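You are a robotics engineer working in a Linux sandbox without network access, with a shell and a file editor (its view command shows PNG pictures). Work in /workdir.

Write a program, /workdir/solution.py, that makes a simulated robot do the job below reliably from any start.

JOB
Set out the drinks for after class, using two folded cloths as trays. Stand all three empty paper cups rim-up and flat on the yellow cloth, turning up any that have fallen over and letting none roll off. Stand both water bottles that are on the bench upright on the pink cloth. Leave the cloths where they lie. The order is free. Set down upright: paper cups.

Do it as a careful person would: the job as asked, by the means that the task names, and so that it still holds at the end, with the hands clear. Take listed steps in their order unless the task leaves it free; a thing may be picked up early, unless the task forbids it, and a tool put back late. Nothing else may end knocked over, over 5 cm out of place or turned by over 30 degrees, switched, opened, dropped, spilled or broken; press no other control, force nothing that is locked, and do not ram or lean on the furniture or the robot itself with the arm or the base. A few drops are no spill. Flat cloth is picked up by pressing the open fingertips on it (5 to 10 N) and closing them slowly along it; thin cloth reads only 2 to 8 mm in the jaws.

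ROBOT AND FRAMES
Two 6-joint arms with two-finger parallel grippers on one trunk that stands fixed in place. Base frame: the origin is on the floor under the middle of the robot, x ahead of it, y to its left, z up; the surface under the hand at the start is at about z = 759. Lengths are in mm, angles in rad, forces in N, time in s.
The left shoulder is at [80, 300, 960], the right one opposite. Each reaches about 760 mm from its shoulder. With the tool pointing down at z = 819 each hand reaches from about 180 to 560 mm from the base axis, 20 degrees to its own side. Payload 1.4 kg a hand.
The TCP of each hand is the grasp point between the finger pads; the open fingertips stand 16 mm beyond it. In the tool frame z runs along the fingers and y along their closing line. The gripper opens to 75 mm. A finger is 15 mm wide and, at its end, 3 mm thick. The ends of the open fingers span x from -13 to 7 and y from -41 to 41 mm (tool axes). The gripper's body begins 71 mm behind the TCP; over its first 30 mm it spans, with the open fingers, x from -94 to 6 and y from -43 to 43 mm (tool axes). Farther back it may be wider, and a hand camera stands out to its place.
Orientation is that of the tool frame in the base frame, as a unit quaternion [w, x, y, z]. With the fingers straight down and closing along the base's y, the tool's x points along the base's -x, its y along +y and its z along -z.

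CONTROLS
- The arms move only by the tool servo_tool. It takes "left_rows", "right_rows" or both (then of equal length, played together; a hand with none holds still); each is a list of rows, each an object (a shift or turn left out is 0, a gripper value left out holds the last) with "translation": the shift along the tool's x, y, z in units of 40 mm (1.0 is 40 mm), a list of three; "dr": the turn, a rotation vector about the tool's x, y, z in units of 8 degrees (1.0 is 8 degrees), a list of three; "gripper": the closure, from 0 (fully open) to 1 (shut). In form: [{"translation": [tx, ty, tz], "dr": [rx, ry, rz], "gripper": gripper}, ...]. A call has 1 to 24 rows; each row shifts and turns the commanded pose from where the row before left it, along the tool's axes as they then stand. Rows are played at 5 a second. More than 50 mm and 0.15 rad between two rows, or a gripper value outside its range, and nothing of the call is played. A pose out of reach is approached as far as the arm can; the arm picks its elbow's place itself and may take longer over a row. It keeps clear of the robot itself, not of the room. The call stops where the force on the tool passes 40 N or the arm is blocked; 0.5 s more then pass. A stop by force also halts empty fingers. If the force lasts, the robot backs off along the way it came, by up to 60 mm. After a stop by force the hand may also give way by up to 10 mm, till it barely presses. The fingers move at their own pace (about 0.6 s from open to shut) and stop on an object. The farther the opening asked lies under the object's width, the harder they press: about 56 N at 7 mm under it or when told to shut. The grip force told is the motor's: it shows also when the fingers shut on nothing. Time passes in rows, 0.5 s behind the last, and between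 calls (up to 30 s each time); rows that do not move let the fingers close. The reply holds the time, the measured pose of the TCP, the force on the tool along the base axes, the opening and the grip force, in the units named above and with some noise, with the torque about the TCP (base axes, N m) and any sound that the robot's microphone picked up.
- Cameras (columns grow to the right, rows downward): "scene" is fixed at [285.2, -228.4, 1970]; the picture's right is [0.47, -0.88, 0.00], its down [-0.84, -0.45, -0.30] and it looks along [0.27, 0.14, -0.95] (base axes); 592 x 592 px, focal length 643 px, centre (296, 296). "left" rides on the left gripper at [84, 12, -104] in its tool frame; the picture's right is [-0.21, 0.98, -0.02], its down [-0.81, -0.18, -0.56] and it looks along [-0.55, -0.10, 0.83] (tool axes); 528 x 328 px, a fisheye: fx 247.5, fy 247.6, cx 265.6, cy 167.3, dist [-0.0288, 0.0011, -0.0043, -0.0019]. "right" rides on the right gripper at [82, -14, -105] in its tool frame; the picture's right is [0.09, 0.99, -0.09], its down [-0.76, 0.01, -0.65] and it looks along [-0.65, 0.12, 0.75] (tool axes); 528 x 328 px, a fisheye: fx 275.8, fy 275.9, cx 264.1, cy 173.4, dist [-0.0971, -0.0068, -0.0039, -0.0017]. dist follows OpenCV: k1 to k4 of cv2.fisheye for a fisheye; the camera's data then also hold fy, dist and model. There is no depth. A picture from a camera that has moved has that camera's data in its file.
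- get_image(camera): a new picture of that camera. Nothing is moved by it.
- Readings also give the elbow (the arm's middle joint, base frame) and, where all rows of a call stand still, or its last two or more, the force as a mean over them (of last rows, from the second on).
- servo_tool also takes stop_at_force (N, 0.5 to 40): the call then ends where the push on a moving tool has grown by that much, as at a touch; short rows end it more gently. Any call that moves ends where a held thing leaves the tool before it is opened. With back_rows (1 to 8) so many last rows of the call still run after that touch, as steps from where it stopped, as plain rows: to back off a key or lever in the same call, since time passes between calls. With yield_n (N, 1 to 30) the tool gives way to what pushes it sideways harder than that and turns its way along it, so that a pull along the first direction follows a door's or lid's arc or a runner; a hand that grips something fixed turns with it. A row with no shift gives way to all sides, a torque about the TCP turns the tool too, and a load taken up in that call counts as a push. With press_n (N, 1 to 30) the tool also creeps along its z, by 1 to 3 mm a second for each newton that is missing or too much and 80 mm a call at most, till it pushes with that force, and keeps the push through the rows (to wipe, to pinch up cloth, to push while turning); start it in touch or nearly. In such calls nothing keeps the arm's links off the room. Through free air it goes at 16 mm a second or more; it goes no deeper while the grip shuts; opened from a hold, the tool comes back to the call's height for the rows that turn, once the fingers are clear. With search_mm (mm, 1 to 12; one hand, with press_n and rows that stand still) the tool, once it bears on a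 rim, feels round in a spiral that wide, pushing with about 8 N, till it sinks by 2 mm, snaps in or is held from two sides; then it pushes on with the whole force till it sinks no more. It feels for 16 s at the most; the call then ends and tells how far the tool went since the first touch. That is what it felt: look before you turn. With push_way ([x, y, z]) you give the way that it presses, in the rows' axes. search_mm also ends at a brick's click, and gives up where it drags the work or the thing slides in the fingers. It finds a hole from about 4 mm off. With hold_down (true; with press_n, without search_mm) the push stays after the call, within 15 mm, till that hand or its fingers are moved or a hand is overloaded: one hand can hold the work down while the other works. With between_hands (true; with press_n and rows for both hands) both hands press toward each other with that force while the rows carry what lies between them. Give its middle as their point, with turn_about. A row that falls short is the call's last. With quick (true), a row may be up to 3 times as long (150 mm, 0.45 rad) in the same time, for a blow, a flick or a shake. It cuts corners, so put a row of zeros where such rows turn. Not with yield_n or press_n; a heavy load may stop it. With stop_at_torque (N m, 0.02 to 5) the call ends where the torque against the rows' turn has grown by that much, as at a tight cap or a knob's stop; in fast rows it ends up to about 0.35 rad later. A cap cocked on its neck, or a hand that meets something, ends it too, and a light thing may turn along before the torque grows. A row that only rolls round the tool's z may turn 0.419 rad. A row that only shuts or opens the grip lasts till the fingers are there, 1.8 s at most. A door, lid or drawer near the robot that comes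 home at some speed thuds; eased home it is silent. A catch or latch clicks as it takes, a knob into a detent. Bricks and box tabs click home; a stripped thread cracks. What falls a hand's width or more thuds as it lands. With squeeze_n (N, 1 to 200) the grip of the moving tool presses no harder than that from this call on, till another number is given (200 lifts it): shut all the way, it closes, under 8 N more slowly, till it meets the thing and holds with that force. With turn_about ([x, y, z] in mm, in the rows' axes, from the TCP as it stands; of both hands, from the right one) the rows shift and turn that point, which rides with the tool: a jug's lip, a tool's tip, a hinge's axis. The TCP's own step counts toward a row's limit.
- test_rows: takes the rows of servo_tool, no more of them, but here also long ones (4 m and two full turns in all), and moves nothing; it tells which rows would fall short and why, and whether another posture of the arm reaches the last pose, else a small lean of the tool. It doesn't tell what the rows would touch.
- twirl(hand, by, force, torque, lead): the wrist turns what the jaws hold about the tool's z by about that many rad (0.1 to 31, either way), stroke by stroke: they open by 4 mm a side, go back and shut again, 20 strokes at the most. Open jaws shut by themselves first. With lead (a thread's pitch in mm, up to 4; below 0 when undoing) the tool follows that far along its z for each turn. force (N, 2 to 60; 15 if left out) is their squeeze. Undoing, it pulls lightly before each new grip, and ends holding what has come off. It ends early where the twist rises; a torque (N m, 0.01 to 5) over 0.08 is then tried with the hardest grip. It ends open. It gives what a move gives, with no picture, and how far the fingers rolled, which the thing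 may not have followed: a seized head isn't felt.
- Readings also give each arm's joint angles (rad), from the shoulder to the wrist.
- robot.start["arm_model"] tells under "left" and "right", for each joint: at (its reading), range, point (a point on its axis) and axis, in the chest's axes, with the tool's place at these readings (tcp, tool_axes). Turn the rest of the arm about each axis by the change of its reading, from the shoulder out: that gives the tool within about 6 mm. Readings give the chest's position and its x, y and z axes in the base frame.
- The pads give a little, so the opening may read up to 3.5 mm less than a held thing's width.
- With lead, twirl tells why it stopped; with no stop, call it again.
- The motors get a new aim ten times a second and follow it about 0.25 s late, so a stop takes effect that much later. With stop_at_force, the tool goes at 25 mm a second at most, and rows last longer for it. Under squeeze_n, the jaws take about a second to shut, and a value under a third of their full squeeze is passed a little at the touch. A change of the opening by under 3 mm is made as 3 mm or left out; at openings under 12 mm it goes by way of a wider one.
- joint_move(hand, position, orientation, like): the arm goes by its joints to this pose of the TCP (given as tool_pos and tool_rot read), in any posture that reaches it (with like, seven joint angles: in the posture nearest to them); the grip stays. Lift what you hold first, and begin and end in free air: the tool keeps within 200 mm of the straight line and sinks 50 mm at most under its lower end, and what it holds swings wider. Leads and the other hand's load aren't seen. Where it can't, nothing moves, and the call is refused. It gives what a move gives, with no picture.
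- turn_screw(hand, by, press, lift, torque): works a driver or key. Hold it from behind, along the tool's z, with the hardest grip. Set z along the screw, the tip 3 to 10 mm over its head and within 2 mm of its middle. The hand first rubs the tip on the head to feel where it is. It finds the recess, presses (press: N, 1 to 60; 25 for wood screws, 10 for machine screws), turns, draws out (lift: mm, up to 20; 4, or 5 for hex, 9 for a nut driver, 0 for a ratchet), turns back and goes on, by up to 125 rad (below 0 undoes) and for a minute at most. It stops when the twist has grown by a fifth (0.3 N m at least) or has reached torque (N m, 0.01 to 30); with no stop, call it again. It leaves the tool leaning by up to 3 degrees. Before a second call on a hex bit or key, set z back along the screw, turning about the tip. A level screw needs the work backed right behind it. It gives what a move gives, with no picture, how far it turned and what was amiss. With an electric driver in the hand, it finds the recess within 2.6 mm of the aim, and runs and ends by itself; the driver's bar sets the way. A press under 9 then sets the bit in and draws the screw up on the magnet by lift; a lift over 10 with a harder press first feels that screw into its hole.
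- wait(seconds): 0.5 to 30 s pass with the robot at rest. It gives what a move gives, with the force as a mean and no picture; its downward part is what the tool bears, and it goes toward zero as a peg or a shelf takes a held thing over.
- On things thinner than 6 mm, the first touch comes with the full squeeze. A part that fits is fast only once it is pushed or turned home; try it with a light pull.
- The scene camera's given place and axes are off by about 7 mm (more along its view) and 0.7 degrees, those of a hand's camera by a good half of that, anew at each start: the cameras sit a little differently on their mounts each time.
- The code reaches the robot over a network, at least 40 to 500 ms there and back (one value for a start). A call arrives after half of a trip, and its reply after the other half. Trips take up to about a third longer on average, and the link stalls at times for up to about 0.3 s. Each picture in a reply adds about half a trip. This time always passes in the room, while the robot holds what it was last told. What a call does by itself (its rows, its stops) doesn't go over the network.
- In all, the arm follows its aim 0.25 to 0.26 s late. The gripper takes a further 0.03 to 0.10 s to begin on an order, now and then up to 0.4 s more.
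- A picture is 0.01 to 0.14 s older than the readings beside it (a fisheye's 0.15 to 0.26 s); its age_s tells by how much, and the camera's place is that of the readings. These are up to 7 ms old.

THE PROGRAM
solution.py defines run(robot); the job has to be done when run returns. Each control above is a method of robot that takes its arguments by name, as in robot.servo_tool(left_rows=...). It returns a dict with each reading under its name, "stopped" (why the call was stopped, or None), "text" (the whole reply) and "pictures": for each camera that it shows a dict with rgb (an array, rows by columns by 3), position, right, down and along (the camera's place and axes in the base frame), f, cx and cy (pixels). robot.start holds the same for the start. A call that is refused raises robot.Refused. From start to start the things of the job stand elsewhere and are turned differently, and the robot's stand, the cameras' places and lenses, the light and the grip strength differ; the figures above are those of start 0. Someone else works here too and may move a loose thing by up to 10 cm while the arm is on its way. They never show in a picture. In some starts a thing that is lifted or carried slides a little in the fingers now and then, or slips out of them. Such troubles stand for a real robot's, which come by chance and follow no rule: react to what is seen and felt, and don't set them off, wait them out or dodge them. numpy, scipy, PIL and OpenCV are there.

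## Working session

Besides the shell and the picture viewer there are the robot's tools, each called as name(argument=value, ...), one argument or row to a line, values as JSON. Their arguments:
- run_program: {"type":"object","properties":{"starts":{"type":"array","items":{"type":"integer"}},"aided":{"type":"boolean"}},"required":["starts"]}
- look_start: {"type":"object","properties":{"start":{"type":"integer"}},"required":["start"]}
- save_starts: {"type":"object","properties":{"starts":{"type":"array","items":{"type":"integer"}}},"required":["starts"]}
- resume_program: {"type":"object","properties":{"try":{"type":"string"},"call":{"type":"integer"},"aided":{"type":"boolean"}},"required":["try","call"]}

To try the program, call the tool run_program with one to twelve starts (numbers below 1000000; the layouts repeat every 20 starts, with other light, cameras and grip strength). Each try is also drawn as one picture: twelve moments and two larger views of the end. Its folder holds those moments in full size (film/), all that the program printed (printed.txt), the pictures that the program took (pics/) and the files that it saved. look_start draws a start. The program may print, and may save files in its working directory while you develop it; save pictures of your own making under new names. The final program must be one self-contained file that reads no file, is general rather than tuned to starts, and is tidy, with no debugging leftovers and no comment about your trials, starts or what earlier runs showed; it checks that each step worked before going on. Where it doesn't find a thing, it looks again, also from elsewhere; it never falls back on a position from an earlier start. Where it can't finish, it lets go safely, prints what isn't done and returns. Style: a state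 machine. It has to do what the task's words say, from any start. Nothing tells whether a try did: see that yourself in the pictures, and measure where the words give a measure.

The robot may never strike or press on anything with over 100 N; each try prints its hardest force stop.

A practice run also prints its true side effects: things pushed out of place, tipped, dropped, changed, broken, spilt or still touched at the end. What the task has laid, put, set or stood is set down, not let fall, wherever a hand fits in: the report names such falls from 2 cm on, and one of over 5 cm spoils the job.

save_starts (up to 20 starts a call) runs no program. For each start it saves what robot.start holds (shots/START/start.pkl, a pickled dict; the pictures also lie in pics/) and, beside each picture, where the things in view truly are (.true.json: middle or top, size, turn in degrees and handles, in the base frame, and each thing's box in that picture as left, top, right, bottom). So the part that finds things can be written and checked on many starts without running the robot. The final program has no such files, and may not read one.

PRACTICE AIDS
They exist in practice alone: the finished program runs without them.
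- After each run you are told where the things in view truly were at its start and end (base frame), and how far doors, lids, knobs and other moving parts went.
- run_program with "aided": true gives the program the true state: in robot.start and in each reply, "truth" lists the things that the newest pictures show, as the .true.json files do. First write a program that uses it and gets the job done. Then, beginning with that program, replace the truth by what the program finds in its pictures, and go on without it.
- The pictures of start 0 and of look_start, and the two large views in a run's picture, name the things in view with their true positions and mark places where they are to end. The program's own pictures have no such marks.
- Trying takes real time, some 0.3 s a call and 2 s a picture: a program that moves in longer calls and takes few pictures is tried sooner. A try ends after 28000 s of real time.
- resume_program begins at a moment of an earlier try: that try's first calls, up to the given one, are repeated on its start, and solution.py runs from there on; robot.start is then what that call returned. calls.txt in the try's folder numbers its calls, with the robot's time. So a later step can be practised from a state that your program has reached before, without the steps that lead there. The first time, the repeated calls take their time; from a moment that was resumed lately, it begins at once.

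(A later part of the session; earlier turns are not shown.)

```bash
cd /workdir && cat src/80_job.py
```

```text
# ----------------------------------------------------------------- the job

# Postures of the left arm: at rest, with the bench in sight, and on a round of looking.
REST = [0.6, -0.05, 1.48, 1.25, -0.64, 0.85]
ROUND = np.array([[-0.03, 0.16, 1.33, 1.45, 0.03, 0.0], [0.51, 0.25, 1.45, 1.45, -0.74, -0.9],
                  [0.44, 0.03, 1.75, 1.08, -0.72, -1.9], [0.29, 0.82, 0.64, 1.37, -0.8, -1.9],
                  [-0.16, 0.62, 0.99, 0.92, -0.54, -1.9], [-0.28, 0.32, 1.43, 1.1, -0.71, -1.9],
                  [-0.59, 0.39, 1.03, 1.45, 0.07, 0.0], [-0.8, 0.58, 0.97, 1.45, 0.7, 1.0],
                  [-0.42, 0.55, 1.11, 0.85, 0.51, 1.9], [0.21, 0.58, 0.77, 1.45, -0.11, 1.5]])
BENCH_ABOUT = 759.0
NEAR = 10.0, 0.15                    # how far a thing that is found again may shift and tilt


class Eyes:
    """Takes pictures, and places them on the map of the bench."""

    def __init__(self, robot, arms):
        self.robot, self.arms = robot, arms
        self.first = [View(hand, robot.start["pictures"][hand], self.stances()) for hand in HANDS]
        self.models = {view.camera: ArmModel(view.camera, view.mount) for view in self.first}
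        self.bench = Bench(self.models, BENCH_ABOUT)
        self.greys, self.scene = {}, None

    def stances(self):
        return {hand: arm.stance() for hand, arm in self.arms.items()}

    def shoot(self, *cameras):
        reply = self.robot.wait(seconds=0.5)
        for arm in self.arms.values():
            arm.read(reply)
        return [View(camera, self.robot.get_image(camera=camera)["pictures"][camera], self.stances())
                for camera in cameras]

    def calibrate(self, views):
        """Make the map. True if most of the pictures fit together."""
        share = self.bench.calibrate([view for view in views if view.camera in HANDS])
        log('calibrated', share, self.bench.z)  #DEV
        for view in views:
            if view.camera not in HANDS:
                self.locate(view)
        for camera in {view.camera for view in views}:
            greys = [view.bench_colour(self.bench.z) for view in views if view.camera == camera]
            self.greys[camera] = np.median([grey for grey in greys if grey is not None]
                                           or [[60, 62, 68]], axis=0)
        return share > 0.7

    def locate(self, view):
        if view.camera in HANDS:
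            self.bench.locate(view)
        elif self.scene:
            view.p, view.R = self.scene
        elif self.bench.locate(view):
            self.scene = view.p, view.R
        view.hide_robot(self.models)

    def sorted_out(self, views):
        """The views whose place is known, with their colours named."""
        views = [view for view in views if view.camera in HANDS or self.scene]
        for view in views:
            view.classify(self.greys[view.camera], self.bench.z)
        return views

    def look(self, hand):
        """A picture from each camera, the one on this hand last."""
        views = self.shoot("scene", OTHER[hand], hand)
        for view in views:
            self.locate(view)
        return self.sorted_out(views)


class Job:
    """The state machine. Each state is a method that returns the next one."""

    MOST_TRANSFERS, MOST_SURVEYS, MOST_STOPS, MOST_APPROACHES = 30, 20, 14, 5

    def __init__(self, robot):
        self.robot = robot
        self.arms = {hand: Arm(robot, hand) for hand in HANDS}
        self.arm = self.arms["left"]
        self.eyes = Eyes(robot, self.arms)
        self.room, self.things, self.sizes = None, [], {}
        self.doubts = []             # where something isn't as it was at the last survey
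        self.fresh = False           # nothing was touched since the last survey
        self.wary = True             # a doubt may break off the transfer; never twice in a row
        self.transfer = None
        self.engaged = False         # the fingers are round the thing
        self.held = None             # the thing in the hand, in the tool's axes
        self.transfers = self.surveys = self.stops = self.failures = self.approaches = 0

    def run(self):
        state = self.rise
        while state:
            log('==', state.__name__)  #DEV
            watch(self, state)  #DEV
            try:
                state = state()
            except (Stopped, self.robot.Refused, ValueError, cv2.error) as reason:
                print(f"The step '{state.__name__}' broke off:", reason)
                if not isinstance(reason, Stopped): log(__import__('traceback').format_exc())  #DEV
                self.stops += 1
                state = self.recover if self.stops <= self.MOST_STOPS + 3 else self.report

    # States

    def rise(self):
        """Take both hands up and out of the way."""
        for hand, arm in self.arms.items():
            p, R = fk(hand, arm.q)
            arm.follow([ik(hand, p + [-15, 0, 100], R), mirrored(hand, REST)])
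            arm.anchor()
        return self.survey

    def survey(self):
        """Look at the bench from all round and find everything; if need be, from elsewhere too."""
        self.surveys += 1
        if self.surveys > self.MOST_SURVEYS:
            return self.report
        views = self.eyes.first if self.surveys == 1 else []
        for aside in (0.0, 0.16):
            new = self.go_round(ROUND + [aside, -0.3 * aside, 0, 0, 0, 0])
            views = views + new
            if self.room:
                for view in new:
                    self.eyes.locate(view)
            elif not self.eyes.calibrate(views):
                continue
            if self.take_stock(self.eyes.sorted_out(views)):
                break
        self.fresh, self.wary, self.doubts = True, not self.doubts, []
        return self.plan if self.room else self.report

    def plan(self):
        """Choose the next thing to move, where to and how."""
        self.transfer = None
        if self.transfers < self.MOST_TRANSFERS and self.stops < self.MOST_STOPS:
            self.transfer = next_transfer(self.room, self.things, self.failures)
        if not self.transfer:
            return self.report if self.fresh else self.survey
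        self.transfers += 1
        self.arm, self.approaches = self.arms[self.transfer.pick.hand], 0
        log('TRANSFER', self.transfer.thing.NAME, self.arm.hand, self.transfer.pick.grip.name, self.transfer.thing.middle, self.transfer.thing.axis, '->', self.transfer.goal.middle, self.transfer.goal.axis, 'z in thing', self.transfer.pick.grip.R[:, 2], self.transfer.pick.grip.cost)  #DEV
        return self.reach

    def reach(self):
        """Bring the open hand in front of the thing, seeing on the way that it is still there."""
        thing, _, (hand, grip, frame), _ = self.transfer
        p, R = tool_pose(thing, frame, grip)
        course = self.course(grip.opening)
        way, free = course.way(self.joints(), ik(hand, p + frame @ grip.out, R))
        if not free:
            self.failures += 1
            return self.plan
        self.fresh = False
        near, index = np.argmax(course.gaps(way, only=thing) < 115), self.things.index(thing)
        for part in np.split(way, [near] if near > 3 else []):
            self.travel(course, part)
            views = self.eyes.look(hand)
            self.check_room(views)
            if self.doubts:
                return self.retire
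        seen = self.find_again(self.things[index], views)
        if not seen or norm(seen.middle - thing.middle) > 12 or seen.axis @ thing.axis < 0.98:
            return self.lose(thing, self.retire)
        self.things[index] = seen
        pick = Hold(hand, grip, swing(thing.axis, seen.axis) @ frame)
        self.transfer = self.transfer._replace(thing=seen, pick=pick)
        return self.grasp

    def grasp(self):
        """Move in, close the fingers and feel that they hold something."""
        thing, _, (_, grip, frame), _ = self.transfer
        p, R = tool_pose(thing, frame, grip)
        self.engaged = True
        self.glide(p + 0.6 * frame @ grip.out, R, R / [4, grip.leeway, 5])
        self.glide(p, R, R / [3.5, grip.leeway, 3.5])
        snap(self, 'in')  #DEV
        self.arm.jaws(0, grip.squeeze)
        log('closed', self.arm.width, self.tool()[0] - p)  #DEV
        snap(self, 'closed')  #DEV
        if not self.holding():
            return self.lose(thing, self.let_go)
        self.things.remove(thing)
        self.held = self.in_hand(thing)
        return self.lift

    def lift(self):
        """Raise the thing a little, taking up its weight, and see that it came along."""
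        p, R = self.tool()
        top = raised(self.arm.hand, p, R)
        for share in (0.5, 0.7, 0.85) if self.held.HEAVY else ():
            self.arm.load += 1.0 - share
            self.glide(p + share * (top - p), R, learning=False)
            self.arm.weigh()
            log('   load', self.arm.load)  #DEV
        self.glide(top, R, np.eye(3) / 8)
        return self.carry if self.check_hold() else self.let_go

    def carry(self):
        """Take the thing to just above its place or, failing that, above another free place."""
        self.approaches += 1
        course = self.course(self.arm.width)
        for goal, place in self.places() if self.approaches <= self.MOST_APPROACHES else ():
            p, R = tool_pose(goal, place.frame, place.grip)
            way, free = course.way(self.joints(), ik(place.hand, raised(place.hand, p, R), R))
            if free:
                break
        else:
            return self.put_down
        if goal is not self.transfer.goal: log('NOTE other place', goal.middle, goal.axis)  #DEV
        self.transfer, before = self.transfer._replace(goal=goal, place=place), self.held
        self.travel(course, way)
        if not self.check_hold():
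            return self.let_go
        slid = angle_between(self.held.axis, before.axis) > (2 + self.approaches) * DEG
        return self.carry if slid or self.in_doubt(goal) else self.set_down

    def set_down(self):
        """Lower the thing until it stands."""
        _, goal, _, (_, grip, frame) = self.transfer
        R = frame @ grip.R
        R = swing(R @ self.held.axis, goal.axis) @ R
        p = goal.foot - R @ self.held.foot
        self.glide(p + 11 * UP, R, np.eye(3) / [2, 2, 4])
        self.glide(p, R, np.eye(3) / [3, 3, 4], learning=False)
        log('down', self.held.carried(*self.tool()).foot - goal.foot)  #DEV
        if self.held.HEAVY:
            self.arm.unload()
            log('unloaded', self.held.carried(*self.tool()).foot - goal.foot)  #DEV
        snap(self, 'down')  #DEV
        return self.let_go

    def put_down(self):
        """With nowhere to take it, lower the thing onto whatever is under it."""
        p, R = self.tool()
        shell = self.held.carried(p, R).shell(8, 24)
        self.failures += 1
        for drop in range(0, 400, 2):
            points = shell - drop * UP
            gaps = [points[:, 2] - self.room.ground(points), self.room.clutter.distance(points)]
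            if np.min(gaps + [thing.distance(points) for thing in self.things]) < 2:
                break
        with contextlib.suppress(Stopped):
            self.glide(p - drop * UP, R, learning=False)
        return self.let_go

    def let_go(self):
        """Open the fingers, draw them off the thing and see how it stands."""
        grip = self.transfer.pick.grip
        p, R = self.tool()
        thing = self.held.carried(p, R) if self.held else None
        self.held, self.engaged, self.arm.load = None, False, 0.0
        if thing:
            self.things.append(thing)
        self.arm.jaws(grip.release)
        snap(self, 'open')  #DEV
        self.glide(p + R @ grip.R.T @ grip.out, R)
        if not thing:
            return self.retire
        seen = self.find_again(thing, self.eyes.look(self.arm.hand))
        if not seen:
            return self.lose(thing, self.retire)
        self.things[-1] = seen
        return self.withdraw

    def withdraw(self):
        """Go back to rest, and see whether everything is as it should be."""
        self.go_to_rest()
        self.wary = True
        self.check_room(self.eyes.look(self.arm.hand))
        thing, goal = self.things[-1], self.transfer.goal
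        cloth = self.room.cloths[thing.CLOTH]
        amiss = stands_on(goal, cloth) and not stands_on(thing, cloth)
        return self.survey if self.doubts or amiss else self.plan

    def retire(self):
        """Go back to rest after a surprise."""
        self.go_to_rest()
        return self.survey

    def recover(self):
        """After a stopped move: go on with what is still held, else start afresh."""
        self.failures += 1
        if self.held and self.stops >= self.MOST_STOPS:
            return self.put_down
        if self.held and self.check_hold():
            return self.carry
        if self.engaged:
            return self.let_go
        return self.retire if self.room else self.survey

    def report(self):
        """Say what is done and what isn't."""
        for kind, name in ((Cup, "yellow"), (Bottle, "pink")):
            done = sum(type(thing) is kind and stands_on(thing, self.room.cloths[kind.CLOTH])
                       for thing in self.things)
            print("Done:" if done == kind.COUNT else "NOT done:",
                  f"{done} of {kind.COUNT} {kind.NAME}s stand on the {name} cloth.")
        final(self)  #DEV

    # Seeing

    def go_round(self, postures):
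        views = self.eyes.shoot("scene")
        for hand, arm in self.arms.items():
            self.arm = arm
            for q in mirrored(hand, [*postures, REST]):
                arm.follow([(arm.q + q) / 2 - [0, 0.08, 0, 0, 0, 0], q], opening=JAW_MAX)
                views += self.eyes.shoot(hand)
        return views

    def take_stock(self, views):
        """Find the cloths, the things and the clutter. True if nothing is missing."""
        bench = self.eyes.bench
        cloths = {colour: self.room.cloths[colour].followed(views) if self.room
                  else Cloth.find(colour, views, bench.z) for colour in (YELLOW, PINK)}
        if not all(cloths.values()):
            return False
        self.room = Room(self.eyes.models, bench.z, cloths)
        again = [self.find_again(thing, views, sure=True) for thing in self.things]
        self.things = [seen for seen in again if seen]
        for kind in (Bottle, Cup):
            found = find_bodies(kind(UP, UP, self.sizes.get(kind, kind.SIZE)), views,
                                self.room.ground, self.things, kind not in self.sizes)
            if found:
                self.sizes[kind] = np.median([thing.size for thing in found], axis=0)
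            self.things += found
        self.room.clutter = Clutter(views, bench, cloths.values(), self.things)
        stock(self, views)  #DEV
        return len(self.things) == Cup.COUNT + Bottle.COUNT

    def others(self, thing):
        """What may hide a thing on the bench."""
        held = [self.held.carried(*self.tool())] if self.held and thing in self.things else []
        return [other for other in self.things if other is not thing] + held

    def find_again(self, thing, views, guesses=None, sure=False):
        """The thing as the views show it near where it was, or near one of the guesses; or None."""
        others = self.others(thing)
        seen, share = thing.fitted(views, others, slack=NEAR)
        first = share  #DEV
        if share < 0.72:
            guesses = guesses or [thing.carried(shift, np.eye(3)) for shift in 12 * ring(6)]
            rough, _ = max((guess.fitted(views, others, slack=NEAR) for guess in guesses),
                           key=lambda fit: fit[1] - 0.1 * angle_between(fit[0].axis, thing.axis))
            better = rough.fitted(views, others, slack=NEAR, reaches=(6, 3.5))
            if better[1] > share + 0.06 + 0.1 * angle_between(rough.axis, thing.axis):
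                seen, share = better
        likeness = max(seen.likeness(views)[0][0], 0)
        log('   again', thing.NAME, seen.middle - thing.middle, angle_between(seen.axis, thing.axis) / DEG, 'tilt', seen.tilt / DEG, 'low', seen.lowest() - self.room.z, 'share', first, share, 'like', likeness)  #DEV
        keep(self, thing, seen, views)  #DEV
        if sure:
            return seen if share * likeness > 0.3 else None
        return seen if share > 0.3 and share + likeness > 0.55 else None

    def check_room(self, views):
        """Follow the things in plain sight that have rolled a little. Note a doubt for any other change."""
        if not self.wary:
            return
        for k, thing in enumerate(self.things):
            if not thing.in_sight(views, self.others(thing)):
                continue
            seen = self.find_again(thing, views)
            if not seen or norm(seen.middle - thing.middle) > 24:
                self.doubts.append(Vicinity(thing.middle, thing.highest()))
                log('NOTE doubt', thing.NAME, thing.middle)  #DEV
            elif norm(seen.middle - thing.middle) > 6 and not 3 * DEG < seen.tilt < 0.5:
                self.things[k] = seen
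                log('NOTE shifted', thing.NAME, thing.middle, seen.middle - thing.middle)  #DEV
        self.doubts += [Vicinity(cloth.middle, cloth.z) for cloth in self.room.cloths.values()
                        if cloth.followed(views) is not cloth]

    def in_doubt(self, place):
        return any(norm(place.middle[:2] - doubt.middle) < 200 for doubt in self.doubts)

    def lose(self, thing, state):
        """Note that a thing isn't where it was thought to be, and go on to this state."""
        self.failures += 1
        self.doubts.append(Vicinity(thing.middle, thing.highest()))
        return state

    def holding(self):
        return self.arm.width > 0.35 * self.transfer.pick.grip.width

    def check_hold(self):
        """See how the thing sits in the hand. False if it is gone."""
        views = self.eyes.look(self.arm.hand)
        p, R = self.tool()
        thing = self.held.carried(p, R)
        if not self.holding():
            log('NOTE lost', self.arm.width)  #DEV
            keep(self, thing, thing, views)  #DEV
            ground = self.room.ground(thing.middle[None])[0]
            self.held = None
            self.things.append(thing.resting(thing.middle[:2], thing.axis, ground))
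            return self.lose(self.things[-1], False)
        slid = [self.held.carried(p - sunk * UP, R @ turn(1, step * (6 + abs(step) / 2) * DEG))
                for sunk in (0, 7) for step in range(-9, 10)]
        seen = self.find_again(thing, views, slid)
        if seen and not (self.droops() and seen.axis @ thing.axis > 0.75):
            self.held = self.in_hand(seen)
        self.check_room(views)
        return True

    def droops(self):
        """A cup held by its foot hinges in the fingers, and comes level again as it is laid down."""
        return self.transfer.pick.grip.name == "foot"

    # Moving

    def joints(self):
        arm = self.arm
        return arm.q + self.eyes.models[arm.hand].joint_errors(arm.q, arm.load, arm.play)

    def tool(self):
        return fk(self.arm.hand, self.joints())

    def in_hand(self, thing):
        p, R = self.tool()
        return thing.carried(-R.T @ p, R.T)

    def places(self):
        """The goal and then other places where the held thing can be left, each with its hold."""
        grip, frame = self.transfer.pick.grip, frame_along(self.held.axis)
        grip = grip._replace(p=-frame.T @ self.held.foot, R=frame.T, opening=grip.release,
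                             out=frame.T @ grip.R.T @ grip.out, tilt=np.pi)
        key, here = HANDS.index(self.arm.hand), self.held.carried(*self.tool())
        for axes, count in (((), 0), ([UP], 9), ([*here.lying_axes(12), -UP], 4)):
            spots = stop_places(self.room, self.things, here, axes, count) if count else []
            for goal in sorted(spots or [self.transfer.goal],
                               key=lambda spot: norm(spot.middle - here.middle)):
                site = Site(goal, [grip], self.room, vacant=goal is not self.transfer.goal)
                if not self.in_doubt(goal) and site.best_by_grip(self.things)[key] < np.inf:
                    yield goal, site.hold(key, self.things)

    def course(self, width):
        return Course(self.room, self.arm.hand, self.things + self.doubts, width, self.held,
                      50.0 if self.held and self.droops() else 0.0)

    def travel(self, course, way):
        """Go along a way of true joint angles, the slower the nearer it comes to things."""
        arm, model = self.arm, self.eyes.models[self.arm.hand]
        arm.follow(model.readings(way, arm.load), np.clip(8 + 0.7 * course.gaps(way), 8, 36),
                   None if self.held else course.width)

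    def glide(self, p, R, gauge=np.zeros((3, 3)), learning=True):
        """Go slowly and straight to a true pose of the tool, until the miss @ gauge is under 1."""
        arm, model = self.arm, self.eyes.models[self.arm.hand]
        start, turned = self.tool()
        shares = np.linspace(0, 1, 5)[1:, None]
        true = ik(arm.hand, start + shares * (p - start),
                  rot_exp(shares * rot_log(R @ turned.T)) @ turned)
        arm.follow(model.readings(true, arm.load), 9.0, learning=learning)
        e0 = [self.tool()[0] - p]  #DEV
        for _ in range(4):
            if norm((self.tool()[0] - p) @ gauge) < 1:
                break
            arm.nudge(model.readings(true[-1], arm.load, arm.play))
            e0.append(self.tool()[0] - p)  #DEV
        log('   glide', *np.round(e0, 1), 'rot', (rot_log(self.tool()[1] @ R.T) / DEG).round(1), 'q', arm.q)  #DEV

    def go_to_rest(self):
        rest, course = mirrored(self.arm.hand, REST), self.course(self.arm.width)
        errors = self.eyes.models[self.arm.hand].joint_errors(rest)
        self.travel(course, course.way(self.joints(), rest + errors)[0])
        self.arm.anchor()


def run(robot):
    Job(robot).run()
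```

```bash
cd /workdir && cat src/10_kin.py src/20_arm.py
```

```text
"""Stand three paper cups on the yellow cloth and two bottles on the pink one.

The hands' cameras survey the bench. Its speckles tie the pictures together,
which calibrates the arms and gives a map on which later pictures are located.
Cups and bottles are fitted as solids of revolution. A planner picks grips,
hands and stops on the way, and a state machine (Job) moves one thing at a
time, looking before and after each step.

Lengths are in mm, angles in rad. Everything is in the base frame.
"""
import contextlib
import copy
import itertools
from collections import namedtuple

import cv2
import numpy as np
from scipy import ndimage
from scipy.optimize import least_squares, lsq_linear
from scipy.sparse.csgraph import dijkstra
from scipy.spatial.transform import Rotation

DEG = np.pi / 180
UP = np.array([0.0, 0.0, 1.0])
HANDS = ("left", "right")
SIDE = {"left": 1.0, "right": -1.0}
OTHER = {"left": "right", "right": "left"}


# ---------------------------------------------------------------- geometry

def norm(v):
    return np.sqrt(np.sum(np.square(v), axis=-1))


def unit(v):
    v = np.asarray(v, float)
    return v / np.maximum(norm(v), 1e-9)[..., None]


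def turn(axis, angle):
    """Rotation matrices about the x (0), y (1) or z (2) axis."""
    angle = np.asarray(angle, float)
    i, j = (axis + 1) % 3, (axis + 2) % 3
    R = np.zeros(angle.shape + (3, 3))
    R[..., axis, axis] = 1
    R[..., i, i] = R[..., j, j] = np.cos(angle)
    R[..., j, i] = np.sin(angle)
    R[..., i, j] = -R[..., j, i]
    return R


def rot_exp(vector):
    return Rotation.from_rotvec(np.array(vector, float)).as_matrix()


def rot_log(R):
    return Rotation.from_matrix(R).as_rotvec()


def transposed(R):
    return np.swapaxes(R, -1, -2)


def apply(R, v):
    return (R @ np.asarray(v, float)[..., None])[..., 0]


def frame_along(axis):
    """A rotation whose z is `axis`; its x points as far up as it can."""
    hint = UP if abs(axis[2]) < 0.9 else np.array([1.0, 0.0, 0.0])
    x = unit(hint - axis * (hint @ axis))
    return np.column_stack([x, np.cross(axis, x), axis])


def swing(a, b):
    """The least rotation that takes direction a to b."""
    return rot_exp(unit(np.cross(a, b)) * angle_between(a, b))


def ring(count):
    """Unit vectors evenly round the z axis."""
    return turn(2, np.arange(count) * 2 * np.pi / count)[..., 0]


def sphere(count):
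    """Unit vectors evenly all round."""
    z = 1 - (2 * np.arange(count) + 1) / count
    return turn(2, 2.4 * np.arange(count))[..., 0] * np.sqrt(1 - z * z)[:, None] + np.outer(z, UP)


def angle_between(a, b):
    return float(np.arccos(np.clip(unit(a) @ unit(b), -1, 1)))


# -------------------------------------------------------------- kinematics
# Joints: base yaw, shoulder, elbow, wrist pitch, wrist yaw, roll.

SHOULDER_OFFSET, UPPER_ARM, WRIST = 20.0, 264.0, 74.0
FOREARM = np.array([-60.0, 0.0, 245.0])
WRIST_TO_TCP = np.array([44.0, 0.0, 166.3])
Q_MIN = np.array([-1.9, -1.45, 0.46, -1.48, -1.45, -2.0])
Q_MAX = np.array([1.9, 2.0, 2.9, 1.48, 1.45, 2.0])
JAW_MAX = 75.0


def arm_root(hand):
    return np.array([60.0, 300.0 * SIDE[hand], 960.0])


def mirrored(hand, q):
    """A posture of the left arm, for either arm."""
    s = SIDE[hand]
    return np.asarray(q, float) * [s, 1, 1, 1, s, s]


def links(hand, q):
    """Places and axes of shoulder, elbow, wrist pitch, wrist yaw and TCP."""
    q = np.asarray(q, float)
    R0 = turn(2, q[..., 0])
    R1 = R0 @ turn(1, q[..., 1])
    R2 = R1 @ turn(1, q[..., 2])
    R3 = R2 @ turn(1, q[..., 3])
    R4 = R3 @ turn(0, -q[..., 4])
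    R5 = R4 @ turn(2, q[..., 5])
    p1 = arm_root(hand) + SHOULDER_OFFSET * R0[..., 0]
    p2 = p1 + UPPER_ARM * R1[..., 2]
    p3 = p2 + R2 @ FOREARM
    p4 = p3 + WRIST * R3[..., 2]
    return (p1, p2, p3, p4, p4 + R5 @ WRIST_TO_TCP), (R1, R2, R3, R4, R5)


def fk(hand, q):
    places, axes = links(hand, q)
    return places[-1], axes[-1]


def ik(hand, p, R):
    """Joints for tool poses; beyond reach the elbow comes out below its range."""
    w = p - R @ WRIST_TO_TCP - arm_root(hand)
    yaw = np.arctan2(w[..., 1], w[..., 0])
    M = turn(2, -yaw) @ R
    side = np.arcsin(np.clip(M[..., 1, 2], -1, 1))
    pitch = np.arctan2(M[..., 0, 2], M[..., 2, 2]) % (2 * np.pi)
    N = transposed(turn(1, pitch) @ turn(0, -side)) @ M
    roll = np.arctan2(N[..., 1, 0], N[..., 0, 0])
    out = np.hypot(w[..., 0], w[..., 1]) - SHOULDER_OFFSET - WRIST * np.sin(pitch)
    high = w[..., 2] - WRIST * np.cos(pitch)
    fore = norm(FOREARM)
    bend = np.arccos(np.clip((out**2 + high**2 - UPPER_ARM**2 - fore**2)
                             / (2 * UPPER_ARM * fore), -1, 1))
    shoulder = np.arctan2(out, high) - np.arctan2(fore * np.sin(bend),
                                                  UPPER_ARM + fore * np.cos(bend))
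    elbow = bend + np.arctan2(-FOREARM[0], FOREARM[2])
    return np.stack([yaw, shoulder, elbow, pitch - shoulder - elbow, side, roll], -1)


def bent_enough(q, least):
    """The posture with its elbow bent this much at least; that only shortens its reach."""
    return q + np.maximum(least - q[..., 2:3], 0) * [0, -0.49, 1, -0.51, 0, 0]


def joint_room(q):
    return np.minimum(q - Q_MIN, Q_MAX - q).min(-1)


def jacobian(hand, q):
    """Shift (m) and turn of the tool per turn of each joint."""
    (p1, p2, p3, p4, tcp), (R1, _, R3, _, R5) = links(hand, q)
    across = R1[..., 1]
    axes = np.stack([UP + 0 * tcp, across, across, across, -R3[..., 0], R5[..., 2]], -2)
    levers = np.stack([tcp - p for p in (arm_root(hand), p1, p2, p3, p4, p4)], -2)
    return transposed(np.concatenate([np.cross(axes, levers / 1000), axes], -1))


def joint_torques(hand, q, load=0.0):
    """Rough torques (N m) that gravity puts on the joints, `load` N at the TCP."""
    (p1, p2, p3, p4, tcp), (R1, _, R3, _, R5) = links(hand, q)
    weights = [(14, (p1 + p2) / 2), (10, (p2 + p3) / 2), (4.5, p4),
               (9, p4 + 70 * R5[..., 2]), (load, tcp)]
    joints = [(p1, R1[..., 1]), (p2, R1[..., 1]), (p3, R1[..., 1]),
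              (p4, -R3[..., 0]), (p4, R5[..., 2])]
    torque = np.zeros(np.shape(q))
    for k, (pivot, axis) in enumerate(joints):
        lever = sum(w * (at - pivot) for w, at in weights[k:]) / 1000
        torque[..., k + 1] = lever[..., 0] * axis[..., 1] - lever[..., 1] * axis[..., 0]
    return torque


# Sections of a finger in the tool's axes: z, its slanted edge's x, its thickness.
FINGER = np.array([[16, -8, 3], [8, -14, 4], [0, -20, 6], [-10, -29, 9], [-20, -40, 12],
                   [-31, -53, 16], [-41, -70, 20], [-51, -94, 25], [-68, -94, 27]], float)
FINGER_EDGE = 6.0


def finger_sections(width, side):
    """Points round each section of one finger."""
    return [np.array([[x, side * (width / 2 + y), z] for y in (0, thick)
                      for x in np.linspace(FINGER_EDGE, edge, 2 + int(-edge / 19))])
            for z, edge, thick in FINGER]


def hand_balls(camera):
    """Balls (x, y, z, radius) round the gripper's body and its camera, in the tool's axes."""
    eye = camera + [8.0, 0.0, -9.0]
    foot = np.array([-15.0, 0.0, eye[2]])
    return np.array([[x, y, -77, 19] for x in (-80, -44, -8) for y in (-32, 0, 32)]
                    + [[-44, 0, z, 32] for z in (-108, -138, -170)]
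                    + [[*(foot + t * (eye - foot)), 9] for t in (0.2, 0.45, 0.7)] + [[*eye, 18]])


def arm_balls(places):
    """Balls round the forearm and the wrist's motors."""
    shoulder, elbow, wrist, knuckle, _ = places
    across = unit(np.cross(UP, wrist - shoulder))
    bend = elbow + 0.06 * (wrist - elbow) + 0.23 * np.cross(wrist - elbow, across)
    out = np.cross(unit(knuckle - wrist), across)
    centres = [elbow] + [bend + t * (wrist - bend) for t in (0.1, 0.3, 0.47, 0.64, 0.8, 1)]
    centres += [wrist + 45 * out, knuckle + 45 * out, knuckle + 78 * out]
    return np.stack(centres, -2), np.array([50, 45, 34, 34, 34, 36, 46, 36, 36, 38.0])


Stance = namedtuple("Stance", "q play load width")


class ArmModel:
    """Where an arm truly is, given its readings. Its errors are found by sight.

    The joints have wrong zeros, bend and play. The readings make up for the
    TCP's shift by a rigid trim, which fades as the arm nears full stretch.
    """

    # Usual value and spread of each error.
    USUAL, SPREAD = np.hstack([
        np.array([[0, 0, 0, 0, 0, 0], [1.2, 1.2, 1.2, 3, 2.5, 3]]) * DEG,             # zeros
        np.array([[0, .04, .09, .18, .4, .4], [0, .03, .05, .12, .2, .3]]) * DEG,     # bend per N m
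        np.array([[0, 0, 0, 0, 0, 0], [0, .03, .05, .12, .2, .3]]) * DEG,             # of payload
        np.array([[-.16, -.04, -.03, 0, -.04, 0], [.05] * 5 + [.1]]) * DEG,           # play by way
        np.array([[0, 0, 0, .12, .06, 0], [0, 0, 0, .12, .12, .15]]) * DEG,           # by weight
        np.array([[0, 0, 0], [15, 15, 10]]),                                          # trim shift
        np.array([[0, -1, 0], [.5, .8, 1.3]]) * DEG,                                  # trim tilt
        np.array([[0, 0, 0], [5, 4, 6]]),                                             # camera shift
        np.array([[0, 0, 0], [.4, .4, .4]]) * DEG])                                   # camera tilt
    TRIMMED_AT = [[0, 0.46, 1.62, 1.04, 0, 0], [-0.5, 0.6, 1.5, 1.0, 0, 0]]

    def __init__(self, hand, mount):
        self.hand, self.mount = hand, mount          # the camera's pose on the tool, as told
        self.state = np.zeros(len(self.SPREAD))      # the errors, in spreads
        self.doubt = np.eye(len(self.SPREAD))
        for q in mirrored(hand, self.TRIMMED_AT):
            p = self.pose(q)[0]
            slopes = (self.pose(q, state=self.nudged())[0] - p).T / 1e-3
            gain = self.doubt @ slopes.T @ np.linalg.inv(
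                slopes @ self.doubt @ slopes.T + 3.5 ** 2 * np.eye(3))
            self.state += gain @ (fk(hand, q)[0] - 1.5 * UP - p)
            self.doubt -= gain @ slopes @ self.doubt
        self.belief = self.state.copy(), np.linalg.inv(self.doubt)

    def nudged(self):
        return self.state + 1e-3 * np.eye(len(self.state))

    def errors(self, state=None):
        values = self.USUAL + self.SPREAD * (self.state if state is None else state)
        return np.split(values, [6, 12, 18, 24, 30, 33, 36, 39], axis=-1)

    def joint_errors(self, q, load=0.0, play=0.0, state=None):
        zero, bend, more, by_way, by_weight, shift, tilt, _, _ = self.errors(state)
        own = joint_torques(self.hand, q)
        full = joint_torques(self.hand, q, load) if load else own
        errors = (zero + bend * full + more * (full - own) + by_way * play
                  + by_weight * np.tanh(full / 0.05))
        moved = shift + np.cross(tilt, fk(self.hand, q + errors)[0] - arm_root(self.hand))
        twist = np.concatenate([moved / 1000, tilt + 0 * moved], -1)
        J = jacobian(self.hand, q)
        trim = np.linalg.solve(transposed(J) @ J + 1e-4 * np.eye(6),
                               transposed(J) @ twist[..., None])[..., 0]
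        return errors + trim * 0.15 / np.maximum(np.abs(trim).max(-1, keepdims=True), 0.15)

    def links(self, q, load=0.0, play=0.0, state=None):
        """True places of the joints and the TCP, and the tool's true axes."""
        places, axes = links(self.hand, q + self.joint_errors(q, load, play, state))
        return places, axes[-1]

    def pose(self, q, load=0.0, play=0.0, state=None):
        places, R = self.links(q, load, play, state)
        return places[-1], R

    def readings(self, true, load=0.0, play=0.0, rounds=8):
        """What the joints read when they truly stand like this, short of full stretch."""
        q = bent_enough(true, 0.43)
        for _ in range(rounds):
            q = bent_enough(true - self.joint_errors(q, load, play), 0.43)
        return q

    def true_mount(self):
        shift, tilt = self.errors()[7:]
        return self.mount[0] + shift, rot_exp(tilt) @ self.mount[1]

    def camera(self, stance, mount, state=None):
        p, R = self.pose(stance.q, stance.load, stance.play, state)
        shift, tilt = self.errors(state)[7:]
        return p + apply(R, mount[0] + shift), R @ rot_exp(tilt) @ mount[1]

    def camera_slopes(self, stance, mount):
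        """How the camera shifts and turns with each error."""
        p, R = self.camera(stance, mount)
        ps, Rs = self.camera(stance, mount, self.nudged())
        return np.hstack([ps - p, rot_log(Rs @ R.T)]).T / 1e-3
# ------------------------------------------------------------------ motion

class Stopped(Exception):
    """A move ended before its last row."""


class Arm:
    """Moves one soft arm along joint paths.

    A joint trails its aim by an amount that depends on its load and on the way
    it last turned. That lead is learnt from the readings and added to the aim.
    """

    # Per joint: constant, sag per N m, friction, friction per N m, sag per
    # N m of payload (degrees).
    LEAD = [[0, 0, 0.2, 0, 0], [0, -0.04, 0.3, 0.06, -0.72], [0, 0.05, 0.3, 0.06, -0.72],
            [0, -0.1, 0.3, 0.15, -5.7], [0, 0, 0.3, 0.1, -5.7], [0, 0, 0.3, 0.1, -5.7]]
    LEAD_DOUBT = [[0.2, 0, 0.1, 0, 0], [0.4, 0.05, 0.2, 0.03, 0.2], [0.4, 0.1, 0.2, 0.05, 0.3],
                  [0.4, 0.3, 0.2, 0.1, 1], [0.3, 0.3, 0.2, 0.1, 1], [0.3, 0, 0.2, 0.1, 1]]
    TOLERANCE = np.array([0.07, 0.08, 0.11, 0.16, 0.22, 0.4]) * DEG

    def __init__(self, robot, hand):
        self.robot, self.hand = robot, hand
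        self.lead = np.array(self.LEAD, float) * DEG
        self.doubt = np.array([np.diag(d) for d in (np.array(self.LEAD_DOUBT) * DEG) ** 2])
        self.way = np.zeros(6)       # the way each joint was last driven
        self.play = np.zeros(6)      # the side of its gear play that it rests on
        self.load = 0.0
        self.q = None
        self.read(robot.start)
        self.aim = self.q.copy()

    def read(self, reply):
        j, s = reply[self.hand + "_joint angles"], SIDE[self.hand]
        q = np.array([-s * j[0], j[1], j[3], j[4], s * (j[5] - np.pi / 2), -s * j[6]])
        if self.q is not None:
            self.play = np.clip(self.play + (q - self.q) / (0.14 * DEG), -1, 1)
        self.q = q
        self.width = reply[self.hand + "_width"]
        self.force = np.array(reply[self.hand + "_force"])

    def stance(self):
        return Stance(self.q.copy(), self.play.copy(), self.load, self.width)

    def features(self, q, way):
        own = joint_torques(self.hand, q)
        full = joint_torques(self.hand, q, self.load)
        return np.stack([np.ones_like(own), own, way, way * np.abs(full), full - own], -1)

    def lead_at(self, q, way):
        return (self.features(q, way) * self.lead).sum(-1)

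    def learn(self, sliding):
        """Kalman update of the lead of the joints that turned up to the end."""
        features = self.features(self.q, self.way)
        for j in np.flatnonzero(sliding):
            f, P = features[j], self.doubt[j]
            P[0, 0] += (0.06 * DEG) ** 2
            gain = P @ f / (f @ P @ f + (0.12 * DEG) ** 2)
            self.lead[j] += gain * (self.aim[j] - self.q[j] - f @ self.lead[j])
            P -= np.outer(gain, f @ P)

    def weigh(self):
        """Correct the load by how much more, or less, the arm sags than it should."""
        sag = self.lead[:, 4] * (joint_torques(self.hand, self.q, 1.0)
                                 - joint_torques(self.hand, self.q))
        more = self.aim - self.q - self.lead_at(self.q, self.way)
        self.load = float(np.clip(self.load + sag @ more / (sag @ sag), 0.1, 9.0))

    def send(self, aims, opening=None, **options):
        """Play joint aims, one a row."""
        aims = np.clip(bent_enough(aims, 0.39), Q_MIN - [0, 0, 0.1, 0.045, 0.05, 0.05], Q_MAX + 0.045)
        p, R = fk(self.hand, np.vstack([self.aim, aims]))
        parts = np.maximum(norm(np.diff(p, axis=0)) / 47,
                           norm(rot_log(transposed(R[:-1]) @ R[1:])) / 0.145).astype(int) + 1
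        aims = np.concatenate([np.linspace(a, b, n + 1)[1:]
                               for a, b, n in zip([self.aim, *aims], aims, parts)])
        p, R = fk(self.hand, np.vstack([self.aim, aims]))
        rows = [{"translation": (R[i].T @ (p[i + 1] - p[i]) / 40).tolist(),
                 "dr": (rot_log(R[i].T @ R[i + 1]) / (8 * DEG)).tolist()}
                for i in range(len(aims))]
        if opening is not None:
            rows[0]["gripper"] = float(np.clip(1 - opening / JAW_MAX, 0, 1))
        for i in range(0, len(rows), 24):
            reply = self.robot.servo_tool(**{self.hand + "_rows": rows[i:i + 24]}, **options)
            self.read(reply)
            self.aim = aims[min(i + 24, len(rows)) - 1].copy()
            trace('servo', self, reply)  #DEV
            if reply["stopped"] or "out of reach" in reply["text"]:
                self.aim, self.way = self.q.copy(), np.zeros(6)
                raise Stopped(reply["stopped"] or "out of reach")

    def anchor(self):
        """Make the robot's commanded pose the one that is kept here. In free air only."""
        self.aim = np.clip(self.aim, Q_MIN, Q_MAX)
        p, R = fk(self.hand, self.aim)
        q, s = self.aim.tolist(), SIDE[self.hand]
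        try:
            self.read(self.robot.joint_move(
                hand=self.hand, position=p.tolist(),
                orientation=np.roll(Rotation.from_matrix(R).as_quat(), 1).tolist(),
                like=[-s * q[0], q[1], 0.0, q[2], q[3], s * q[4] + np.pi / 2, -s * q[5]]))
        except self.robot.Refused:
            log('anchor refused')  #DEV
            return

    def follow(self, path, speed=36.0, opening=None, learning=True):
        """Go through the postures of `path`, at `speed` mm a row by each, easing in and out."""
        speeds = np.repeat(np.broadcast_to(speed, len(path)), 12)
        path = np.vstack([self.q, path])
        fine = np.concatenate([np.linspace(a, b, 12, endpoint=False)
                               for a, b in zip(path, path[1:])] + [path[-1:]])
        p, R = fk(self.hand, fine)
        steps = np.max([norm(np.diff(p, axis=0)),
                        280 * norm(rot_log(transposed(R[:-1]) @ R[1:])),
                        200 * np.abs(np.diff(fine, axis=0)).max(1)], axis=0)
        along = np.r_[0, np.cumsum(steps + 1e-6)]
        marks = [0.0]
        while marks[-1] < along[-1]:
            limit = np.min(speeds + 0.3 * np.abs(along[1:] - marks[-1]))
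            marks.append(marks[-1] + min(limit, 0.3 * limit + marks[-1],
                                         1.0 + 0.45 * (along[-1] - marks[-1])))
        track = np.column_stack([np.interp(marks, along, column) for column in fine.T])
        way, turned, aims = self.way.copy(), self.q.copy(), []
        driven = np.zeros(6, bool)
        for q in track[1:]:
            moves = np.abs(q - turned) > self.TOLERANCE
            way[moves] = np.sign(q - turned)[moves]
            turned[moves] = q[moves]
            driven |= moves
            aims.append(q + self.lead_at(q, way * np.where(driven, 1, 0.5)))
        self.way = way
        before = self.q
        self.send(np.array(aims), opening)
        sliding = driven & (np.abs(self.q - before) > 2 * self.TOLERANCE)
        self.play[sliding] = way[sliding]
        trace('follow', self, path[-1])  #DEV
        if learning:
            self.learn(sliding)

    def nudge(self, goal):
        """Bring the TCP nearer to its place at `goal`. The big joints turn back only if they must."""
        error, off = fk(self.hand, goal)[0] - fk(self.hand, self.q)[0], goal - self.q
        one_way = self.way * (np.arange(6) < 3) * (off * self.way > -0.45 * DEG)
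        step = lsq_linear(np.vstack([1000 * jacobian(self.hand, self.q)[:3], 90 * np.eye(6)]),
                          0.85 * np.r_[error, 45 * off],
                          (np.where(one_way > 0, 0, -1), np.where(one_way < 0, 0, 1))).x
        way = np.where(np.abs(step) > self.TOLERANCE, np.sign(step), self.way)
        step += 0.7 * (self.lead_at(self.q, way) - self.lead_at(self.q, self.way))
        self.way = way
        self.send(np.linspace(self.aim, self.aim + step, 3)[1:])
        trace('trim', self, goal)  #DEV

    def unload(self):
        """Stop bearing the load, so that it comes to rest on what is under it."""
        before, self.load = self.lead_at(self.q, self.way), 0.0
        self.send(self.aim + np.linspace(0, self.lead_at(self.q, self.way) - before, 7)[1:])

    def jaws(self, opening, squeeze=200):
        self.send(np.tile(self.aim, (6, 1)), opening, squeeze_n=squeeze)
```

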